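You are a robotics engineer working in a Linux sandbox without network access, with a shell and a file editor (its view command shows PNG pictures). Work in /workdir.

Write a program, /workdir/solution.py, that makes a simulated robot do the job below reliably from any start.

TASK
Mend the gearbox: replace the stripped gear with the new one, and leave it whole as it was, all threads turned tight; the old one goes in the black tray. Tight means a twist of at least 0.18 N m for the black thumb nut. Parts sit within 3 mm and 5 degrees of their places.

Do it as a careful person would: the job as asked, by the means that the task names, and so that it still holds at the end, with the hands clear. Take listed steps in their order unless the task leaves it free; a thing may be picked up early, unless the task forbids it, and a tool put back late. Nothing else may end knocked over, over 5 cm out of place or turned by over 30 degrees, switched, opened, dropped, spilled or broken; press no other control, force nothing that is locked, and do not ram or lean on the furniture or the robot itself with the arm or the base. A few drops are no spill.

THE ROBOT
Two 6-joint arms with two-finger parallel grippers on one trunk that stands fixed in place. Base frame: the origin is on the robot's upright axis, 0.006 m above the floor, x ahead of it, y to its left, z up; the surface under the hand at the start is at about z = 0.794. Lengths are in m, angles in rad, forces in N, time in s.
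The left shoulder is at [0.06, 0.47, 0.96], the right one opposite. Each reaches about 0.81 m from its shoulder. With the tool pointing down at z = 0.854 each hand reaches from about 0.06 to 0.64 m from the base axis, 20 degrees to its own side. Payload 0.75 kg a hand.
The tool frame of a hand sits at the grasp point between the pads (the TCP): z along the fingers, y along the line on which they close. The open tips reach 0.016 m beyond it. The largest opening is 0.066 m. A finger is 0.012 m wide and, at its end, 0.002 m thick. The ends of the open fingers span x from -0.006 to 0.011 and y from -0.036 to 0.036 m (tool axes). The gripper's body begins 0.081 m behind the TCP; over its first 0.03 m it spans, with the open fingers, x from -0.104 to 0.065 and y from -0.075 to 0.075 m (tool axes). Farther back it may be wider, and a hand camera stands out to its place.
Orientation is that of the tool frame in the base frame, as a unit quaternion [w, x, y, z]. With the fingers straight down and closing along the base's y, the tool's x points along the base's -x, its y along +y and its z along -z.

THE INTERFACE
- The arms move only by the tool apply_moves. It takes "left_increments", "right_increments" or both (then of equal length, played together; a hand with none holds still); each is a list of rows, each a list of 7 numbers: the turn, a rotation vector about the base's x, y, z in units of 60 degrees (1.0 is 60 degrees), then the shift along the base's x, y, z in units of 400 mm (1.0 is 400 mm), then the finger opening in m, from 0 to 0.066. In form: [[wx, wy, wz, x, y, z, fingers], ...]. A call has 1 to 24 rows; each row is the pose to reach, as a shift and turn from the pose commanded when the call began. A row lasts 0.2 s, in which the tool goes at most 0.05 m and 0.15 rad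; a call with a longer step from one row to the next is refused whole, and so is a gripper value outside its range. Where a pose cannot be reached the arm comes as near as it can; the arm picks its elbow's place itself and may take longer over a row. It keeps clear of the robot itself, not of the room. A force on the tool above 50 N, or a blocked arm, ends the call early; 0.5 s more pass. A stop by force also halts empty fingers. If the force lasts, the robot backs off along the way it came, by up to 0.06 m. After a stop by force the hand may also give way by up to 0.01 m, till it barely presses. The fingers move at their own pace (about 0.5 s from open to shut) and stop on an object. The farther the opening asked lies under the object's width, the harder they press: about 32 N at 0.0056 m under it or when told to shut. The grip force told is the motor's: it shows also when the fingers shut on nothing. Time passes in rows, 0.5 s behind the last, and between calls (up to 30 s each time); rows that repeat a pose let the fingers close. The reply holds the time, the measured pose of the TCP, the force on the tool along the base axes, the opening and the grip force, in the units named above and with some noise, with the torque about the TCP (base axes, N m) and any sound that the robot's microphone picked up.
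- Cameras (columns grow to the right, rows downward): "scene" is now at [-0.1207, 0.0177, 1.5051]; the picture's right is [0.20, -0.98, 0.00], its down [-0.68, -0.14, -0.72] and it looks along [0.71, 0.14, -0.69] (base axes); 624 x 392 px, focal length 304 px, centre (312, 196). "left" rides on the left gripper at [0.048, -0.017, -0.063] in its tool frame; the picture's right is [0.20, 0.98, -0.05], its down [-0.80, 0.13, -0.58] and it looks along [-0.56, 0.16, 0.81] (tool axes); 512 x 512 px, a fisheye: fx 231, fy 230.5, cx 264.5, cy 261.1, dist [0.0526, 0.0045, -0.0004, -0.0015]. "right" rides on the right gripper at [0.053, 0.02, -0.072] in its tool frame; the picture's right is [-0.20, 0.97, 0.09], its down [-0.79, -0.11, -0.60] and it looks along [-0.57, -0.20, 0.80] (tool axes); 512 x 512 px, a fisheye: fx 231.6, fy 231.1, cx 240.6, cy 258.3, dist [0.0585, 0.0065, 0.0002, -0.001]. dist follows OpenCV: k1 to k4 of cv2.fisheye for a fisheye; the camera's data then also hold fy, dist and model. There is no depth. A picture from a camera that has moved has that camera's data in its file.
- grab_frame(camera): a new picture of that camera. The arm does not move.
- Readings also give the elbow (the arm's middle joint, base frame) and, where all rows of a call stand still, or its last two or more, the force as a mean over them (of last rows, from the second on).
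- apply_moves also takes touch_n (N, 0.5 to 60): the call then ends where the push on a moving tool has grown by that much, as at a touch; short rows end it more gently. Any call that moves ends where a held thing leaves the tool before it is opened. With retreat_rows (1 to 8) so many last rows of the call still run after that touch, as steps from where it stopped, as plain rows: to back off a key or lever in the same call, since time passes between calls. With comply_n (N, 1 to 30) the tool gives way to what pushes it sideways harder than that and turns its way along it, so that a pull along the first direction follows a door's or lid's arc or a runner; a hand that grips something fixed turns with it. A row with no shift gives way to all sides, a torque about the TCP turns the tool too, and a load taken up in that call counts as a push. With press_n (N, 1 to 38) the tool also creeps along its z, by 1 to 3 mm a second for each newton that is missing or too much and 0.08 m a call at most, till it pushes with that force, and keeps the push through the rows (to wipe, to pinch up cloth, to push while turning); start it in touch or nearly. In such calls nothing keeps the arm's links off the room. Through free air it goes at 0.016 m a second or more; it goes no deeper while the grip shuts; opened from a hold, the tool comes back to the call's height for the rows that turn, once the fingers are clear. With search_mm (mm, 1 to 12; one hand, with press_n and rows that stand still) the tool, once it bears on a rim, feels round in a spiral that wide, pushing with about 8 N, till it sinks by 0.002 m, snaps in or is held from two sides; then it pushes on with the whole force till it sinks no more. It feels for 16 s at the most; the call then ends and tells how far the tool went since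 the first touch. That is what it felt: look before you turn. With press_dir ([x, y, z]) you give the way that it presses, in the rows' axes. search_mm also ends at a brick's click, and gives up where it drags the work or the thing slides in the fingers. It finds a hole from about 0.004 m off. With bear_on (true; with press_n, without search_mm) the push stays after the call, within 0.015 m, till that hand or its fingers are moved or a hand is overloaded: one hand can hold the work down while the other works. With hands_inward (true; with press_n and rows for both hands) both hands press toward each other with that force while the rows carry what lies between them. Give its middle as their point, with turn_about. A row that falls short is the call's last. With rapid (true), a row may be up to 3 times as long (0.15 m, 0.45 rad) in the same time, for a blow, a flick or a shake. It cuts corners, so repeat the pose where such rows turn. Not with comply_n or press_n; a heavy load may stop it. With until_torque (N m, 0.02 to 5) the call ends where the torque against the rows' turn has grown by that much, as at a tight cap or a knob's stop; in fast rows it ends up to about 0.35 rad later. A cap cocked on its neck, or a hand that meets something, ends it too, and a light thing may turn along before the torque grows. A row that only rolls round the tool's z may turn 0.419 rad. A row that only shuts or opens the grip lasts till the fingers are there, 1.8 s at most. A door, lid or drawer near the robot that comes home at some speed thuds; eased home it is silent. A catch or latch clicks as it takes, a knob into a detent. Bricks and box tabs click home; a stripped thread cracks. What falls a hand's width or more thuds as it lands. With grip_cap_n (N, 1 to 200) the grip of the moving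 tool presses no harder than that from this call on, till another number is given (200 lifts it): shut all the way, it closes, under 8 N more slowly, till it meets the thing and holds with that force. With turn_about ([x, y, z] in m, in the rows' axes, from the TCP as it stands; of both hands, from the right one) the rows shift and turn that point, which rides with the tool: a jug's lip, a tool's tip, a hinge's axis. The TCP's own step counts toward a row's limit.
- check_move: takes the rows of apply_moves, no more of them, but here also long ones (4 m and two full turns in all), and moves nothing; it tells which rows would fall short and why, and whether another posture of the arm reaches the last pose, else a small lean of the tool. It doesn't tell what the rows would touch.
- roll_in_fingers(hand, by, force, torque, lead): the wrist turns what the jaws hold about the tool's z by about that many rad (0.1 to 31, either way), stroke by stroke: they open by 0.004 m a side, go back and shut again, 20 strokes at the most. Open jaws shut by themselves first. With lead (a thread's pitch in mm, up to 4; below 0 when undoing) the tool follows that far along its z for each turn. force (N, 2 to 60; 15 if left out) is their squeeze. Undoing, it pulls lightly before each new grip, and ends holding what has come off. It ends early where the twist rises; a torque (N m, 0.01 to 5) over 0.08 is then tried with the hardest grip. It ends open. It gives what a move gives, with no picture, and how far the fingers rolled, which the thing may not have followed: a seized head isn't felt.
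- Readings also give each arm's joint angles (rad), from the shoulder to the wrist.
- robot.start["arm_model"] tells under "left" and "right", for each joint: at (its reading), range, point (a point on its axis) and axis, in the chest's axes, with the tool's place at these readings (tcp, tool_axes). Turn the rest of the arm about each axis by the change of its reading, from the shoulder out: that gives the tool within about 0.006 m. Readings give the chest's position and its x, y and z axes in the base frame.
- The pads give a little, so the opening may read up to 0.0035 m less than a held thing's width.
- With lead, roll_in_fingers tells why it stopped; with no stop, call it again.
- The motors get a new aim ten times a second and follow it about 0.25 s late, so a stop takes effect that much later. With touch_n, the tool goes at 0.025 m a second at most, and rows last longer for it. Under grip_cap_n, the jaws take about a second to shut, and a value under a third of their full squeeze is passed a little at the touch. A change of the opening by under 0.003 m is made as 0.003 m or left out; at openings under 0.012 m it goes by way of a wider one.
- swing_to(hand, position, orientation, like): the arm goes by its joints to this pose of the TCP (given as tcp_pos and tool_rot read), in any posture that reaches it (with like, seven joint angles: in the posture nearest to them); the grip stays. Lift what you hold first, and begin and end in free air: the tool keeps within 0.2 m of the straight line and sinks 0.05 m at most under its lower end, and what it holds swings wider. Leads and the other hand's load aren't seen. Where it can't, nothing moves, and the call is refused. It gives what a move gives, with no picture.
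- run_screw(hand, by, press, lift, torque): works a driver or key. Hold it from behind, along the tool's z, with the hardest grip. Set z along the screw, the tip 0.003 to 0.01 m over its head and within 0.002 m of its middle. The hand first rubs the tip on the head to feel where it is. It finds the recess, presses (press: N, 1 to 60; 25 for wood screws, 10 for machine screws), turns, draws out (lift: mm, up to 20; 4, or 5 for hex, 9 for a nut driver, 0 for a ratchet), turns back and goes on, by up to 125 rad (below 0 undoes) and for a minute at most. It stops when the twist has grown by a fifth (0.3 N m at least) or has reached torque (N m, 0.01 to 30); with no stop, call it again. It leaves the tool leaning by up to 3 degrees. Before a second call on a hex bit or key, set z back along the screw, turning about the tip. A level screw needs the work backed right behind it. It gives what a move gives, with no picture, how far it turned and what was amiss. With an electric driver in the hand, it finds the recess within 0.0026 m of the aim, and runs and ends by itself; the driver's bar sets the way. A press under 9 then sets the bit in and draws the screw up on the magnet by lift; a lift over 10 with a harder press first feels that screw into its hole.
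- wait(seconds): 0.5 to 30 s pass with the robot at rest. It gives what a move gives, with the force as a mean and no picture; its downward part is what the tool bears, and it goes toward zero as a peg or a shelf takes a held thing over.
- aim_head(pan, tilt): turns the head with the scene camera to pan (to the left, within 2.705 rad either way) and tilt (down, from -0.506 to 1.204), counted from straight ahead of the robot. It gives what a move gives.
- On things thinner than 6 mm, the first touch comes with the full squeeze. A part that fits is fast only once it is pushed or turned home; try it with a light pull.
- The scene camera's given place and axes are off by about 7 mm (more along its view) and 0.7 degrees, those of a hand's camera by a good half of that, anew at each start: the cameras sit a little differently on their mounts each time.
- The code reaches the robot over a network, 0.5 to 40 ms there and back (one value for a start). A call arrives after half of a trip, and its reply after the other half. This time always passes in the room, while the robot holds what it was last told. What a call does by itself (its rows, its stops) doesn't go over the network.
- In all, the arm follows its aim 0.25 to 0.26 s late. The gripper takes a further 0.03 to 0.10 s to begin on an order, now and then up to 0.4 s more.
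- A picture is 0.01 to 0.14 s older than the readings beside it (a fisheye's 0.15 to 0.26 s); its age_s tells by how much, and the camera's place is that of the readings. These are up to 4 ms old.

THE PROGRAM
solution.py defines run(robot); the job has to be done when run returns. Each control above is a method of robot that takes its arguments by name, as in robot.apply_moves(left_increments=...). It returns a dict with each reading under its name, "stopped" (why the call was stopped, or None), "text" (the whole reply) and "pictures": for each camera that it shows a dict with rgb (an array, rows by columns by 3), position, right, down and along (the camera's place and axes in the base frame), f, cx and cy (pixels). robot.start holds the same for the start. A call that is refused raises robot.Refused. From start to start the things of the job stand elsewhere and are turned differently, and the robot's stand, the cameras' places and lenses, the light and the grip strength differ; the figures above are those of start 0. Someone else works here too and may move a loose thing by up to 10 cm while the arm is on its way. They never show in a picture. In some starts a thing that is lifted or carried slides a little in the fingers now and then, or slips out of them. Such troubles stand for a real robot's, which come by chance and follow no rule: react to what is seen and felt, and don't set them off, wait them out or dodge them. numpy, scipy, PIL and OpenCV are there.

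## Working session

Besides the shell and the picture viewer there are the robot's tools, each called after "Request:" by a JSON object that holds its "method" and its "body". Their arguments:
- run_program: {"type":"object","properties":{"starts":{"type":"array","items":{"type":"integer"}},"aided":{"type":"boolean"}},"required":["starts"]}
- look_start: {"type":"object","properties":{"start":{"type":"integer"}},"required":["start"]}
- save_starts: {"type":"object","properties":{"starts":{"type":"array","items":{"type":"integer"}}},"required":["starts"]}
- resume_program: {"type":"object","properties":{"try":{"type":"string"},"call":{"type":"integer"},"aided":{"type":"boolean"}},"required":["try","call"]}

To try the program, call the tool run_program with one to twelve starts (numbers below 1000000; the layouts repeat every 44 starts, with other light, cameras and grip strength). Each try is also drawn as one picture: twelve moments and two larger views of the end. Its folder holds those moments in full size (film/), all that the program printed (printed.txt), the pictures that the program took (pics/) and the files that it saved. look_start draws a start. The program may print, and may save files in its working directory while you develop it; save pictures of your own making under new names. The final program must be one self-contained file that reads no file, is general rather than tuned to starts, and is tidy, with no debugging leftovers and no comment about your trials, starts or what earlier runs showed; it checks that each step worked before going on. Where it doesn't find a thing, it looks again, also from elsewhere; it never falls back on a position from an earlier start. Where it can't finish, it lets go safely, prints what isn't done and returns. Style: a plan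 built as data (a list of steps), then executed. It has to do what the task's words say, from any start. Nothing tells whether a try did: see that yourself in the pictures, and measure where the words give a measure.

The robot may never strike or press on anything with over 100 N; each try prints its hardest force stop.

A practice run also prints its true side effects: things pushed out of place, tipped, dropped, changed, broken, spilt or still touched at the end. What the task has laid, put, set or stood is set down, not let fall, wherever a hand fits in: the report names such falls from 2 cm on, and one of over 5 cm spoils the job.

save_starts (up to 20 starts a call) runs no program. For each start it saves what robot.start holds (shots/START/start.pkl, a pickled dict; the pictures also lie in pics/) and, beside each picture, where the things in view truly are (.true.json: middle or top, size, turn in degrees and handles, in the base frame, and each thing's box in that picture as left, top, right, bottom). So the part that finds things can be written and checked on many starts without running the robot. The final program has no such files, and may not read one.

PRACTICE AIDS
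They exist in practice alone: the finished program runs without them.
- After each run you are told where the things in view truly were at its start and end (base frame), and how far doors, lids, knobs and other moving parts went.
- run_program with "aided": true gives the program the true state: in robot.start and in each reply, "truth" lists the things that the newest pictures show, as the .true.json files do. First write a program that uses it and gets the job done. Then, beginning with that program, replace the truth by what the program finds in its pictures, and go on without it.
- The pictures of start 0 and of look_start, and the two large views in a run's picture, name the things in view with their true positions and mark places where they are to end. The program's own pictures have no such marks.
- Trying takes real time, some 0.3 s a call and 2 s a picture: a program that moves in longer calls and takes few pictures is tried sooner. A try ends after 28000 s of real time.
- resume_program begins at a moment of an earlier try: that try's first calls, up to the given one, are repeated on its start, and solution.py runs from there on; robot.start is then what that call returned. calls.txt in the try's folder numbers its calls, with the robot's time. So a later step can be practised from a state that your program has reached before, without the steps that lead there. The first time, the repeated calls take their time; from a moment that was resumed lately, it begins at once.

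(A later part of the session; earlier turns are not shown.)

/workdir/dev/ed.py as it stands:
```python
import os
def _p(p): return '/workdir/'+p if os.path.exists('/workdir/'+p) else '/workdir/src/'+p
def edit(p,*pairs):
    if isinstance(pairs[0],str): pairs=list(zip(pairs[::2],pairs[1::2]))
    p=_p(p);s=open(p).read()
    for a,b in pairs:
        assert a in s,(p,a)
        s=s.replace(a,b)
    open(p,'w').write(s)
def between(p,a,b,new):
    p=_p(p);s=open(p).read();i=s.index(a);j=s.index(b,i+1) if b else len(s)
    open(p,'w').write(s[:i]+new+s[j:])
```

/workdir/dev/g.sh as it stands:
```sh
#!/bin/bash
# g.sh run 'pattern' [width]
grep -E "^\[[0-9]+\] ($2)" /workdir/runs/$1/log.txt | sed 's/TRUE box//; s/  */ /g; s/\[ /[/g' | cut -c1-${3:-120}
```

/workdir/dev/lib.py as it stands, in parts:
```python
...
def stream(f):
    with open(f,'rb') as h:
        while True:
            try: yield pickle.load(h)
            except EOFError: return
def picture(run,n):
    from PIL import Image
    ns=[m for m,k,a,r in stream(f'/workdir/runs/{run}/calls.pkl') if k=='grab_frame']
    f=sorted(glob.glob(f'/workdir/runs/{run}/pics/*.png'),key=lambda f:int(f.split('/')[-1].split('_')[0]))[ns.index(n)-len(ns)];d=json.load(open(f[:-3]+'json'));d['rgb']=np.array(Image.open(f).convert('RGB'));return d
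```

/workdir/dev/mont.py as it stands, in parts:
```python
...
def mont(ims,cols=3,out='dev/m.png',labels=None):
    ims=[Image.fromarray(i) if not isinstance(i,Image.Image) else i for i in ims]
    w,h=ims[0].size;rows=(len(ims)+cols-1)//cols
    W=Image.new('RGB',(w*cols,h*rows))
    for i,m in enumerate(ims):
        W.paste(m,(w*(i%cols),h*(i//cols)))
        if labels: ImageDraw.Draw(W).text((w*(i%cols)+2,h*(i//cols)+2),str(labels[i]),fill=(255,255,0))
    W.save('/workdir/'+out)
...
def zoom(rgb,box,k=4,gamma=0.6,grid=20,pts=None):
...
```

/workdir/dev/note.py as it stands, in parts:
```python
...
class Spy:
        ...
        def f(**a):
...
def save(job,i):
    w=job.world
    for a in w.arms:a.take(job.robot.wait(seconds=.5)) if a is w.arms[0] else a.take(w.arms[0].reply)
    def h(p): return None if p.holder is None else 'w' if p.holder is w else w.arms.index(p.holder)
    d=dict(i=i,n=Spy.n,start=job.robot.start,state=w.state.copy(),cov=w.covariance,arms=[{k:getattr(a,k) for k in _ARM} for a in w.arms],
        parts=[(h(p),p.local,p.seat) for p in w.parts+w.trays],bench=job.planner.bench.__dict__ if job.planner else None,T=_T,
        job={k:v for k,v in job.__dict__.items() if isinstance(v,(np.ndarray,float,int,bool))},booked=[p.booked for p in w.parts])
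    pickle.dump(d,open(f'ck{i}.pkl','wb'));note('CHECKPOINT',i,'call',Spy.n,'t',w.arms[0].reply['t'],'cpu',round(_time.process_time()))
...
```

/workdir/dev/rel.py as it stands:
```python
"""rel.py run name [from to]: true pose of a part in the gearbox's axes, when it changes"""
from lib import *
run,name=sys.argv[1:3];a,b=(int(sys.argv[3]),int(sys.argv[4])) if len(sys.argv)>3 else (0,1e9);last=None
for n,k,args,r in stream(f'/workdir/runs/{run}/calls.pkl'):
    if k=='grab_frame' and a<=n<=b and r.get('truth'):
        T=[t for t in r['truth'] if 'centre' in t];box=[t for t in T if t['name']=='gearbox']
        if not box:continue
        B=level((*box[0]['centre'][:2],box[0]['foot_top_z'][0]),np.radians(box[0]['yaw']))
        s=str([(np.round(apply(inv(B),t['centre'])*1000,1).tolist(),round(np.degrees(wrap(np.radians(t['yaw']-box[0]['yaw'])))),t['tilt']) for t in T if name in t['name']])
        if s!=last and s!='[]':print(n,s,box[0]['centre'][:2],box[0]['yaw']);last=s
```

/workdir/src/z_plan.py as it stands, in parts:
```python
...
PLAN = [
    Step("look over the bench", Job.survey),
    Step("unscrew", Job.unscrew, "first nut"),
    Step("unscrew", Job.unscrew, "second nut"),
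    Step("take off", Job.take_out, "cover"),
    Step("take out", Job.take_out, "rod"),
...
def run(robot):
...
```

```bash
cd /workdir; for s in 4 6 0; do echo == $s; grep -B4 MISHAP runs/022_start$s/log.txt | sed 's/TRUE box//; s/  */ /g' | cut -c1-130 | head -22; done
```

```text
== 4
[439] look False [0.325, 0.021, 0.823] -80.0 0 err [ 3.5 -0.8] -2.2 -0.4 0.952
[439] part new gear 85 0.25 [ 2.2 -3. -0.3 -0.2 -0.2 -0. ]
[439] part new gear 82 0.18 [ 3.3 5.1 -0.3 0.5 0. 0. ]
[439] part new gear 82 0.18 [ 0.2 4.9 4.8 5.8 -1.7 0. ]
[439] MISHAP the new gear is not where it was
--
[458] look False [0.325, 0.021, 0.823] -80.0 0 err [ 3.6 -0.3] -2.2 -0.1 0.952
[458] part new gear 80 0.21 [ 2.2 1.1 -0.3 -0.3 0.1 0. ]
[458] part new gear 80 0.12 [-10.2 7.7 0.2 -0.1 -0.3 -0. ]
[458] part new gear 80 0.12 [-10.6 7.9 4.1 -1.2 -1.1 -0. ]
[458] MISHAP the new gear is not where it was
--
[477] look False [0.325, 0.021, 0.823] -80.0 0 err [ 3.7 -0.3] -2.2 0.1 0.952
[477] part new gear 81 0.15 [-1.9 1.5 -0.3 -0.1 -0. 0. ]
[477] part new gear 72 0.17 [ 8.8 7.2 0.2 0.1 -0.2 0. ]
[477] part new gear 71 0.21 [ 9.1 7.4 -2.7 2.6 -1.7 0. ]
[477] MISHAP the new gear is not where it was
--
[492] look False [0.325, 0.021, 0.823] -80.0 0 err [ 3.4 -0.2] -2.3 -0.0 0.952
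[492] part new gear 85 0.13 [-2.3 -1.6 0.4 -0.3 -0.1 0. ]
[492] part new gear 85 0.21 [ 3.8 8.5 0.6 -0. -0.5 -0. ]
[492] part new gear 85 0.21 [ 3.3 8.7 1.5 -0.3 -2.6 -0. ]
== 6
[346] trim [ 1.6 -0.8 0. ] [-2.5 22. -9. 2.3 0.2 -3.6]
[347] trim [-2.2 0.4 0. ] [-0.1 -1.2 0.6 0.7 -5.3 -1.6]
[348] trim [-3.4 0.7 0. ] [ 0.3 -1.7 0.8 7.6 13.5 -1.6]
[349] trim [-0.2 -0.3 -0. ] [ 0. -1.3 0.2 1.9 0.5 -0.6]
[350] MISHAP the fingers do not hold the second nut
--
[388] box left 7 225 0.55 0.6 [-0.3 0. 0.1 -2.3 -0.1]
[388] box left 22 214 0.21 4.2 [ 5.7 -7.2 0.1 -112.8 -0.5]
[388] hold 0.0617 [ 2.6 -0.1 11.7] [ 8.7 100.6 11.5] False [0.407, 0.19, 0.836] -101.0 0 err [-1.1 -2.7] 2.6 -0.3 1.074
[389] go [ 2.5 23.6 7.1 -4.1 -7. 0.2] -1.2
[389] MISHAP the gearbox moved with the cover
--
[511] trim [-0.5 -0.5 -0. ] [ 1.5 0.2 -0.4 -8.9 -0.8 8.9]
[514] part stripped gear 86 0.48 [ 0. -0.6 0.3 0.7 -80.6 0. ]
[514] part stripped gear 85 0.42 [ -0.2 -0.7 1.1 4.8 -115.6 0. ]
[514] part stripped gear 84 0.52 [ -1.6 -1.7 3. -27.5 -133.7 -0. ]
[514] MISHAP the stripped gear has shifted in the fingers
--
[566] look False [0.407, 0.19, 0.836] -101.0 0 err [-0.5 -2.3] 1.7 -0.9 1.076
[566] part new gear 83 0.13 [ 0.7 -0.6 0.1 0.3 -0.1 -0. ]
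[566] part new gear 83 0.1 [ 1.5 -1. -0.4 0.2 0.3 -0. ]
[566] part new gear 83 0.14 [ 1.6 -4.7 -16.1 6.9 7.2 -0. ]
== 0
[367] go [ 0.2 -24.1 -4.4 -3.2 1.5 1.6] -0.68
[369] part rod 38 0.58 [ 0.3 0.3 0. -0.6 -8.2 10.3]
[369] part rod 38 0.58 [ 0.3 0.3 0. -0.7 -8.2 10.4]
[369] part rod 59 0.29 [ 5. 0.1 0.3 39.5 11.7 -22.6]
[369] MISHAP the rod has shifted in the fingers
--
[472] look True [0.416, 0.116, 0.824] -93.0 0 err [ 1.6 -6.4] -0.1 -1.1 0.996
[472] part new gear 81 0.21 [ 1.3 1.6 0.7 0.4 -0. -0. ]
[472] part new gear 84 0.18 [-7.1 -0.2 -0.5 0.1 -0.5 -0. ]
[472] part new gear 85 0.19 [-6.2 -0.2 -2.3 4.3 -6.2 -0. ]
[472] MISHAP the new gear is not where it was
```

```bash
cd /workdir
cd dev; cat > show.py <<'EOF'
"""show.py run n1 n2 [run2 n3 ...] [z=crop size] [raw]: pictures with the fitted points"""
from lib import *
crop=([int(a[2:]) for a in sys.argv if a.startswith('z=')]+[512])[0];ims=[];ns=[]
for arg in sys.argv[1:]:
    if '_start' in arg: run=arg;F=list(stream(f'/workdir/runs/{run}/fits.pkl'))
    if not arg.isdigit():continue
    n=int(arg);ns.append(run[9:]+':'+arg)
    last={tuple(a):p for m,a,p,*_ in sorted((f for f in F if f[0]==n),key=lambda f:f[2][:,2].sum())};pts=[];c=np.array([256,256])
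    for a,p in last.items():
        if 'raw' not in sys.argv:pts+=[(p[p[:,2]>0,:2],(0,255,0) if a[0]=='box' else (0,255,255)),(p[p[:,2]==0,:2],(255,0,255))]
        if a[0]=='part' and len(p):c=p[:,:2].mean(0)
    rgb=picture(run,n)['rgb']
    if rgb.shape[0]!=512:rgb=np.pad(rgb,((0,120),(0,0),(0,0)))[:,56:568]
    c=np.clip(c.astype(int),crop//2,512-crop//2);ims.append(zoom(rgb,(*(c-crop//2),*(c+crop//2)),400/crop,1 if 'lin' in sys.argv else .75,0,pts))
mont(ims,min(4,len(ims)),labels=ns)
EOF
for s in 4 6 0; do ./g.sh 022_start$s 'found|part new' 70 | head -12; done;  python3 show.py 022_start4 439 458 477 492 022_start6 566 514 022_start0 472 369 z=256 lin
```

```text
[42] found black tray [461. -102.5 797.2]
[47] found white tray [392.3 250.4 797.2]
[47] part new gear 65 0.2 [3. -6.9 1.4 0.4 -0.1 -0.9]
[47] part new gear 37 0.14 [-7.9 -3.1 -3.7 0. 0.1 -0.1]
[47] part new gear 41 0.29 [0. -2.2 0.8 0.1 0.1 -0.2]
[47] part new gear 85 0.09 [3.1 -3.4 2.4 0.1 -0.2 -0. ]
[50] part new gear 57 0.19 [3.7 -0.7 2.9 0.2 0.2 0.1]
[50] part new gear 85 0.12 [3.1 -2.1 2.2 0.1 0.1 -0. ]
[50] part new gear 85 0.16 [3.9 -7.6 -4.2 -0.7 -0.1 4.2]
[50] part new gear 49 0.2 [3.2 -0.9 0.9 -0. -0.1 0. ]
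[53] part new gear 63 0.22 [-0.3 -2. 2.7 0.4 -0.2 -1. ]
[53] part new gear 28 0.25 [0.2 -4.9 -2.4 -0.3 0.1 -0.3]
[45] found black tray [412.7 -60.7 813.4]
[50] found white tray [427. 363. 813.4]
[50] part new gear 12 0.0 [0. 0. 0. 0. 0. 0.]
[50] part new gear 65 0.34 [-0.4 -0.6 1.2 0.4 0.4 0.9]
[50] part new gear 42 0.29 [-0. -1.9 0.8 0.2 -0.1 -1. ]
[50] part new gear 85 0.16 [3. -5.8 2. 0. -0. 0.6]
[53] part new gear 42 0.26 [1.4 -2.5 1.5 0.2 0.1 -0.8]
[53] part new gear 58 0.31 [1.5 -1.9 -1. -0.4 -0. 2.9]
[53] part new gear 85 0.25 [1.9 -0.5 0.7 -0.1 -0. 0. ]
[53] part new gear 85 0.2 [-0.8 1.7 -2.4 -0.2 -0. 5. ]
[56] part new gear 83 0.17 [0.8 -1.1 -0.5 0.5 -0.4 3.3]
[56] part new gear 85 0.11 [2.7 -0.1 -1.1 -0. -0.2 1.3]
[42] found white tray [457.5 -129.1 795.6]
[42] part new gear 51 0.1 [-3. -0.1 -0.2 0.1 0.1 0.6]
[42] part new gear 85 0.21 [1.6 -1. -2.4 0.1 0.7 0.1]
[42] part new gear 85 0.14 [-1.6 -1.3 -1.1 0.3 0.8 0. ]
[42] part new gear 85 0.22 [-1.9 -0.5 -0.7 -0.1 0.6 1.7]
[45] part new gear 49 0.18 [-0.3 -0.1 -0.5 -0. 0. -0.3]
[45] part new gear 52 0.08 [-1.3 1.2 0.1 -0. 0. 0.4]
[45] part new gear 85 0.25 [-4.1 -0.1 1.7 0.2 0.3 1. ]
[45] part new gear 85 0.88 [1.2 -0.2 -3.4 0.2 0.3 -0.7]
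[45] found new gear [470. -112.5 794.2]
[50] found black tray [432.7 270.3 795.6]
[392] found rod [486.7 -12.3 790.1]
```

View /workdir/dev/m.png

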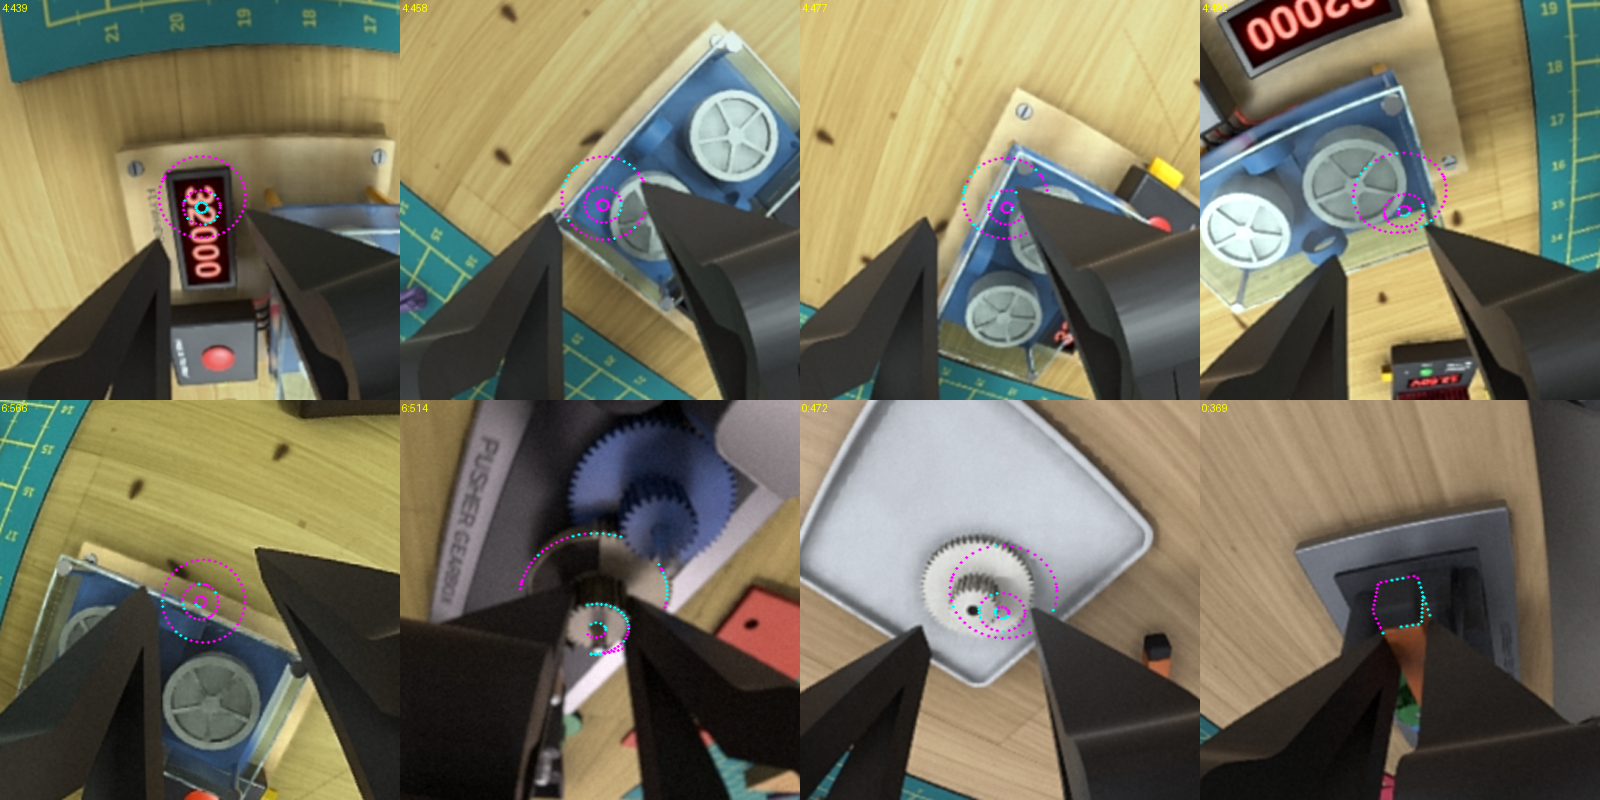

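```bash
cd /workdir; grep -B5 MISHAP runs/022_start22/log.txt | sed 's/TRUE box//; s/  */ /g' | cut -c1-130 | head -20; grep -B4 MISHAP runs/022_start7/log.txt | sed 's/TRUE box//; s/  */ /g' | cut -c1-130; dev/g.sh 022_start35 'hold|down|seen|seated|choice|MISH|CHECK' 75 | awk '/CHECKPOINT 7/{p=1} /CHECKPOINT 8/{p=0} p' | head -34
```

```text
[628] trim [0.3 1.4 0.1] [ -0.3 -20.7 7.4 4. 2.1 2.1]
[630] part cover 304 0.99 [-0. -0.3 0.1 -4.9 2.8 4.5]
[630] box left 7 233 0.56 1.3 [ 0. 0.1 -0.1 0.1 0.1]
[630] box left 22 195 0.33 4.6 [-0.1 0.1 -0.1 1.1 0.1]
[630] hold 0.053 [ 2.5 -0.3 17.5] [ -4.6 100.3 4.8] False [0.379, 0.004, 0.825] -84.0 0 err [-5.7 -1.8] 0.5 0.3 0.935
[630] MISHAP the gearbox is not where it was
--
[676] part cover 304 0.96 [-0. -0.3 0.1 -4.5 1.8 3.7]
[676] part cover 304 0.96 [-0. -0.3 0.1 -4.5 1.7 3.7]
[676] box left 7 230 0.59 1.1 [ 0. 0.1 0. -0.2 -0.1]
[676] box left 22 186 0.33 5.4 [ 0.2 0.1 -0.1 2.5 -0.1]
[676] hold 0.053 [ 3.1 -0.3 17.4] [ -4.3 108.5 4. ] False [0.379, 0.004, 0.825] -84.0 0 err [-5.6 -1.5] 0.4 0.3 0.935
[676] MISHAP the gearbox is not where it was
--
[723] trim [ 0.2 0.2 -0.1] [-1.4 22. 9. -0.2 -4. -3.5]
[725] part cover 303 0.97 [-0. -0.3 0.1 -5. 1.7 6.3]
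[725] box left 7 233 0.55 1.0 [ 0. 0.1 0. -0.1 -0. ]
[725] box left 22 191 0.29 3.6 [ 0.2 0.1 -0.1 1.9 -0.2]
[725] hold 0.053 [ 1.9 -0.3 17.6] [ -4.6 113.9 6.5] False [0.379, 0.004, 0.825] -84.0 0 err [-5.4 -1.8] 0.6 0.3 0.935
[725] MISHAP the gearbox is not where it was
[277] box left 7 132 0.6 1.1 [ 0.4 -0.3 0.1 2.7 -0.1]
[277] box left 22 132 0.58 1.1 [ 0.3 -0.3 0.1 1.9 -0.1]
[277] hold 0.0525 [ 3.9 -0.1 14.5] [-479.3 -3.6 3104.6] False [0.447, 0.14, 0.83] -92.0 0 err [-0.3 -0.5] -1.0 0.5 0.925
[278] go [-3.8 27.9 0.1 4.6 3.6 -4.7] 2.01
[278] MISHAP the gearbox moved with the cover
[423] CHECKPOINT 7 call 423 t 569.5 cpu 23
[423] choice new gear left 0.85 [0. 0. 0.] [342.1 -2.7 816.8]
[443] hold 0.0142 [1.8 -0. 23.7] [-4.8 -3.4 -0. ] True [0.332, -0.001, 0.82
[446] hold 0.0142 [1.9 -0.3 23. ] [-7.7 -11.8 -0. ] True [0.332, -0.001, 0.
[451] hold 0.0142 [4.5 -0.9 20.9] [17.4 -57.6 0.1] True [0.332, -0.001, 0.8
[454] hold 0.0142 [4.7 -1. 20.6] [13. -48.4 0.4] True [0.332, -0.001, 0.824
[476] down 0 2.26 [1.3 -0.6 -2.2 5.5 -0.2 -2. ]
[480] down 0.014 2.22 [1.2 -0.7 -2.2 2.6 -0. -3.9]
[484] down 0.02 2.09 [1. -0.8 -2.1 0.5 -1.3 -4. ]
[488] down 0.026 2.09 [0.9 -0.9 -2.1 0.3 -1.3 -4.2]
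[490] hold 0.014 [4. -0.9 20.1] [-1.5 -33.9 -0. ] True [0.331, 0.002, 0.824
[490] seen 2.42 [-0. 1. -2.3 20. 5.8 7.7]
[496] hold 0.014 [4.2 -1. 20.3] [9.5 -93.4 0.2] True [0.33, 0.006, 0.824] -
[521] down 0 2.47 [0.6 2. -2.4 15.4 2.2 -4. ]
[525] down 0.014 2.45 [0.9 1.6 -2.4 13.1 -2. -2.2]
[529] down 0.02 2.49 [1. 0.4 -2.4 9.4 -4.1 -0.7]
[533] down 0.026 2.48 [0.7 0.5 -2.4 9.1 -2.1 0.2]
[535] hold 0.014 [3.7 -1. 20.3] [1. -77. 0.] True [0.329, 0.008, 0.824] -11
[535] seen 2.51 [-0.3 1.4 -2.4 29.8 -2.2 4.3]
[540] hold 0.014 [4. -1.1 19.9] [0.9 -95.1 0. ] True [0.329, 0.008, 0.824] 
[553] down 0 2.94 [0.4 1.9 -2.9 13.5 -2.4 -4.5]
[557] down 0.014 2.89 [0.4 1.9 -2.8 9.9 -2.8 1.2]
[561] down 0.02 2.83 [-0. 1.8 -2.8 11.8 -4.8 0.3]
[565] down 0.026 2.92 [0.4 1.8 -2.9 12. -3.9 1.3]
[567] hold 0.014 [3.5 -1. 20.3] [2.7 -84.6 0.1] True [0.329, 0.008, 0.824] 
[567] seen 2.5 [0.1 1.2 -2.4 21.6 -8.7 1.6]
[568] MISHAP the new gear does not go into its seat
[591] choice new gear left 0.76 [0. 0. 0.] [340.5 7.4 815.9]
[607] hold 0.014 [1.4 -0.1 25.6] [3. -19.1 0. ] True [0.329, 0.008, 0.824] 
[610] hold 0.014 [1.5 -0.1 25.5] [2.8 -21.9 0. ] True [0.329, 0.008, 0.824]
[615] hold 0.014 [3.9 -1.1 23.1] [9.2 -75.5 0.1] True [0.329, 0.008, 0.824]
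[619] hold 0.014 [3.7 -1. 23.2] [13.4 -87.6 0.5] True [0.329, 0.008, 0.824]
[631] down 0 1.81 [0.5 2.3 -1.7 16.4 0.1 -6.8]
[635] down 0.014 1.41 [0.4 2.2 -1.3 15.9 -2.6 -3.5]
```

```bash
cd /workdir/dev; python3 show.py 022_start22 630 022_start7 277 022_start6 388 022_start35 454; cp m.png m1.png; python3 show.py 022_start35 446 451 490 615 z=160; cp m.png m2.png;  python3 show.py 022_start35 446 451 490 615 z=160 raw; python3 -c "
from PIL import Image
import numpy as np
a=[np.array(Image.open(f).convert('RGB')) for f in ('m1.png','m2.png','m.png')];Image.fromarray(np.vstack(a)).save('m.png')"; python3 rel.py 022_start35 'new gear' 440 570
```

```text
443 [([-151.2, -80.4, 13.0], -19, 0)] [0.332, -0.001] -121.0
446 [([-151.6, -81.7, 21.0], -19, 0)] [0.332, -0.001] -121.0
451 [([-7.2, 6.2, 78.0], 99, 1)] [0.332, -0.001] -121.0
454 [([-13.4, 4.8, 58.0], 99, 4)] [0.332, -0.001] -121.0
490 [([-10.7, 6.5, 31.0], 101, 0)] [0.331, 0.002] -120.0
496 [([-8.9, 9.9, 60.0], 100, 1)] [0.33, 0.006] -119.0
535 [([-10.6, 6.7, 31.0], 102, 1)] [0.329, 0.008] -119.0
540 [([-12.3, 5.7, 59.0], 102, 1)] [0.329, 0.008] -119.0
567 [([-10.1, 5.8, 31.0], 102, 1)] [0.329, 0.008] -119.0
```

View /workdir/dev/m.png

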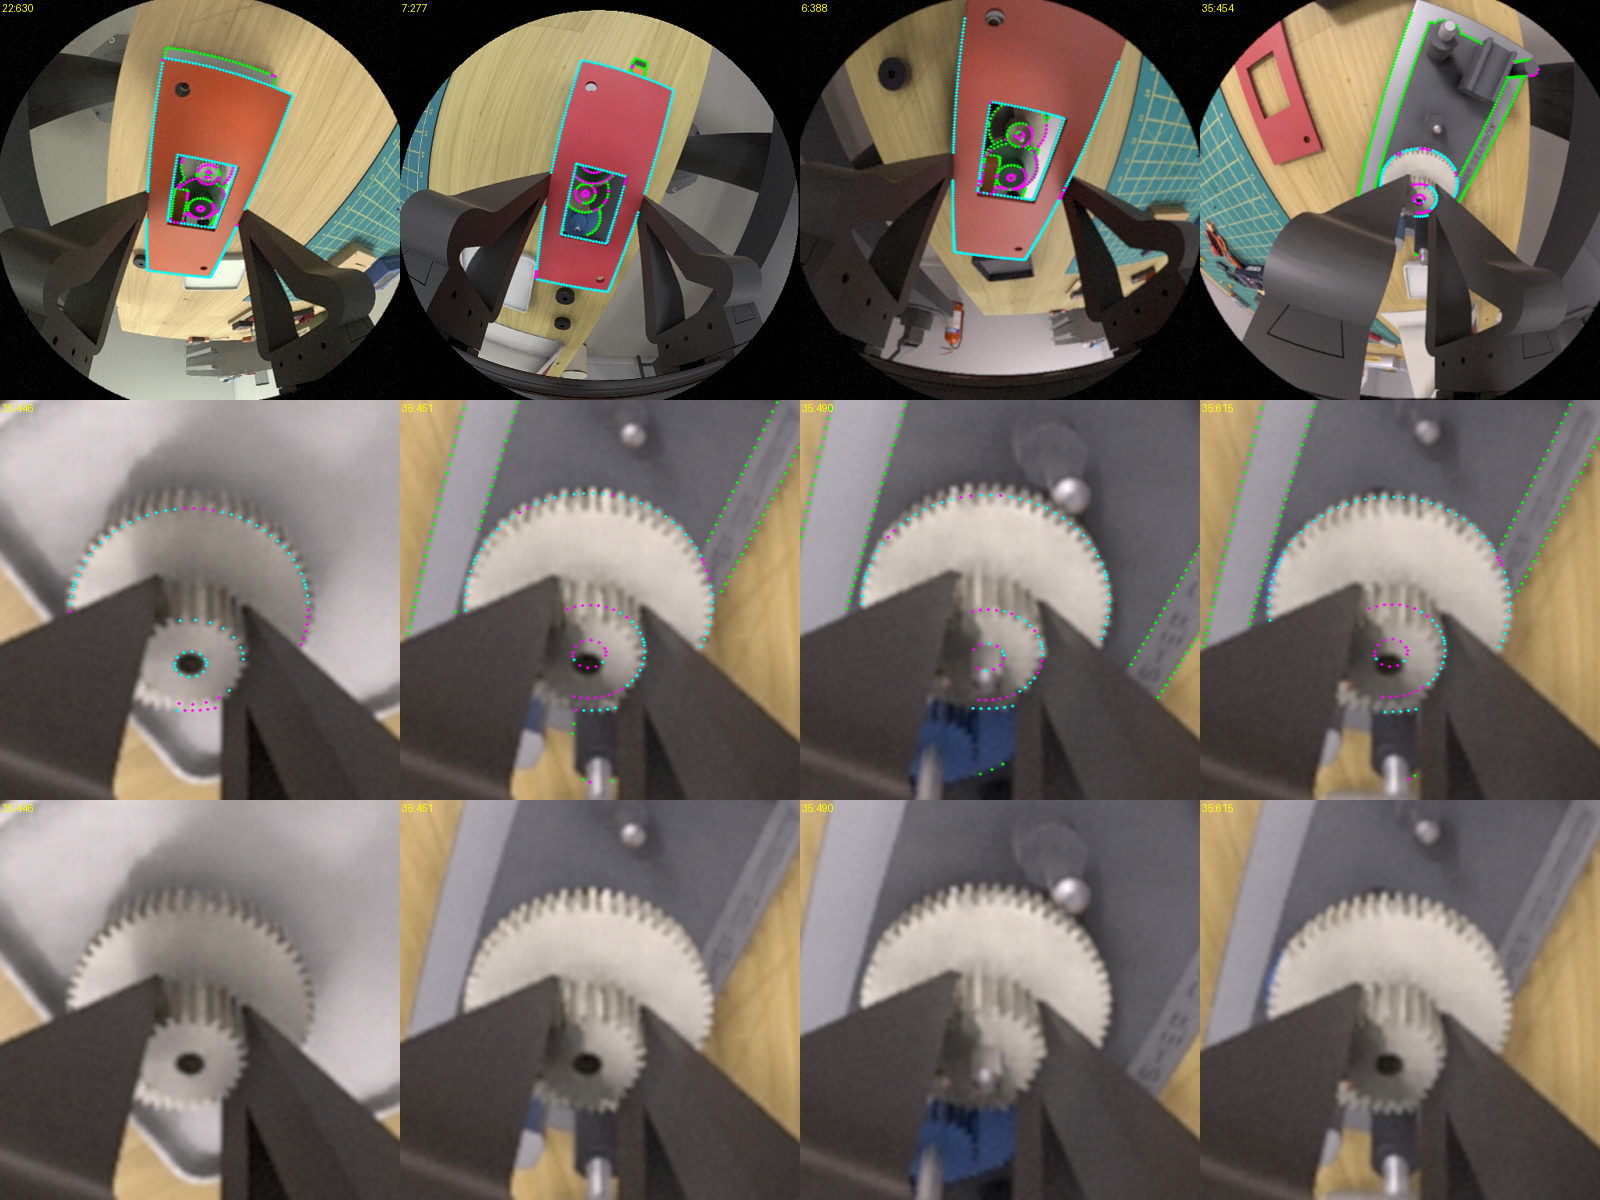

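```bash
cd /workdir && wc -l src/*.py dev/*.py && cat src/a_geom.py src/b_view.py
```

```text
    97 src/a_geom.py
    44 src/b_view.py
   227 src/c_fit.py
    46 src/d_models.py
   274 src/e_arm.py
   234 src/f_world.py
    53 src/g_bench.py
   174 src/h_plan.py
   177 src/i_job.py
   448 src/j_skills.py
    56 src/z_plan.py
    45 dev/bundle.py
    36 dev/dims.py
    28 dev/e1.py
   272 dev/e2.py
    12 dev/ed.py
    36 dev/errfit.py
    27 dev/exp1.py
    52 dev/exp2.py
    66 dev/exp3.py
    44 dev/exp4.py
    25 dev/exp5.py
    26 dev/exp6.py
    11 dev/exp7.py
    25 dev/exp8.py
    54 dev/fingerfit.py
    17 dev/fric.py
    14 dev/gearcal.py
    12 dev/gearcal2.py
    23 dev/inner.py
    19 dev/kin.py
    15 dev/lagchk.py
     8 dev/lags.py
    41 dev/lib.py
    25 dev/mont.py
    52 dev/note.py
     8 dev/nuts.py
    26 dev/ortho.py
     6 dev/rd.py
    17 dev/reach.py
    10 dev/rel.py
     7 dev/rodfit.py
    15 dev/show.py
    17 dev/t1.py
    20 dev/t2.py
    23 dev/t3.py
    23 dev/t4.py
    18 dev/t5.py
    14 dev/tmp.py
    11 dev/zz.py
  3030 total
from collections import namedtuple
from contextlib import suppress

import cv2
import numpy as np
from scipy import ndimage
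from scipy.linalg import block_diag
from scipy.spatial import ConvexHull
from scipy.spatial.transform import Rotation

MM = 0.001
UP = np.array([0.0, 0.0, 1.0])
EDGE_NOISE = 0.7  # pixels


class Failure(Exception):
    """A step cannot be done."""


class Mishap(Exception):
    """Something went wrong that another attempt may put right."""


# ---------------------------------------------------------------- geometry

def rot(vector):
    return cv2.Rodrigues(np.asarray(vector, float))[0]


def rotvec(matrix):
    return Rotation.from_matrix(matrix).as_rotvec()


def frame(rotation=None, origin=(0, 0, 0)):
    pose = np.eye(4)
    if rotation is not None:
        pose[:3, :3] = rotation
    pose[:3, 3] = origin
    return pose


def level(origin, yaw=0.0):
    """An upright frame."""
    return frame(rot(UP * yaw), origin)


def inv(pose):
    return frame(pose[:3, :3].T, -pose[:3, :3].T @ pose[:3, 3])


def apply(pose, points):
    return np.asarray(points, float) @ pose[:3, :3].T + pose[:3, 3]


def shifted(pose, shift):
    return frame(pose[:3, :3], pose[:3, 3] + shift)


def nudge(six):
    """The motion given by a shift and a rotation vector."""
    return frame(rot(six[3:6]), six[:3])


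def gap(goal, pose):
    """Shift and turn, in outer axes, that take pose to goal."""
    return np.r_[goal[:3, 3] - pose[:3, 3], rotvec(goal[:3, :3] @ pose[:3, :3].T)]


def moved(pose, six):
    return frame(rot(six[3:]) @ pose[:3, :3], pose[:3, 3] + six[:3])


def sized(pose, size):
    """A pose within a model, for that model at the given size."""
    return frame(pose[:3, :3], pose[:3, 3] * size)


def yaw_of(pose):
    return np.arctan2(pose[1, 0], pose[0, 0])


def tilt_of(pose):
    return np.arccos(np.clip(abs(pose[2, 2]), 0, 1))


def wrap(angle):
    return (angle + np.pi) % (2 * np.pi) - np.pi


def norm(vectors):
    return np.linalg.norm(vectors, axis=-1)


def unit(vectors):
    return vectors / np.maximum(norm(vectors), 1e-12)[..., None]


# ---------------------------------------------------------------- pictures

class View:
    """A picture with its lens model and the camera's pose as the robot reads it."""

    def __init__(self, picture):
        self.rgb = cv2.GaussianBlur(picture["rgb"].astype(np.float32), (0, 0), 0.6)
        axes = np.column_stack([picture["right"], picture["down"], picture["along"]])
        self.pose = frame(Rotation.from_matrix(axes).as_matrix(), picture["position"])
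        self.focal = np.array([picture["f"], picture.get("fy", picture["f"])])
        self.centre = np.array([picture["cx"], picture["cy"]]) - 0.5
        self.fisheye = picture.get("model") == "fisheye"
        self.dist = np.r_[np.asarray(picture["dist"])[::-1], 1.0] if self.fisheye else None

    def project(self, points):
        """Pixels of points given in the camera's axes."""
        if not self.fisheye:
            return points[..., :2] / np.maximum(points[..., 2:], 1e-6) * self.focal + self.centre
        side = np.maximum(np.hypot(points[..., 0], points[..., 1]), 1e-12)
        angle = np.minimum(np.arctan2(side, points[..., 2]), 1.6)
        bent = angle * np.polyval(self.dist, angle ** 2)
        return points[..., :2] * (bent / side)[..., None] * self.focal + self.centre

    def rays(self, pixels):
        """Unit rays, in the camera's axes, through pixels."""
        flat = (np.asarray(pixels, float) - self.centre) / self.focal
        bent = np.maximum(norm(flat), 1e-12)
        angle = np.arctan(bent)
        for _ in range(8 if self.fisheye else 0):
            angle = bent / np.polyval(self.dist, np.minimum(angle, 1.4) ** 2)
        return np.concatenate([flat * (np.sin(angle) / bent)[..., None], np.cos(angle)[..., None]], -1)

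    def shows(self, pixels, margin=6):
        size = np.array(self.rgb.shape[1::-1])
        inside = np.all((pixels > margin) & (pixels < size - 1 - margin), -1)
        return inside & (norm(pixels - self.centre) < 245 - margin) if self.fisheye else inside

    def sample(self, pixels, image=None):
        """Colours at a two-dimensional array of pixels."""
        image = self.rgb if image is None else image
        return cv2.remap(image, pixels.astype(np.float32), None, cv2.INTER_LINEAR,
                         borderMode=cv2.BORDER_REPLICATE)
```

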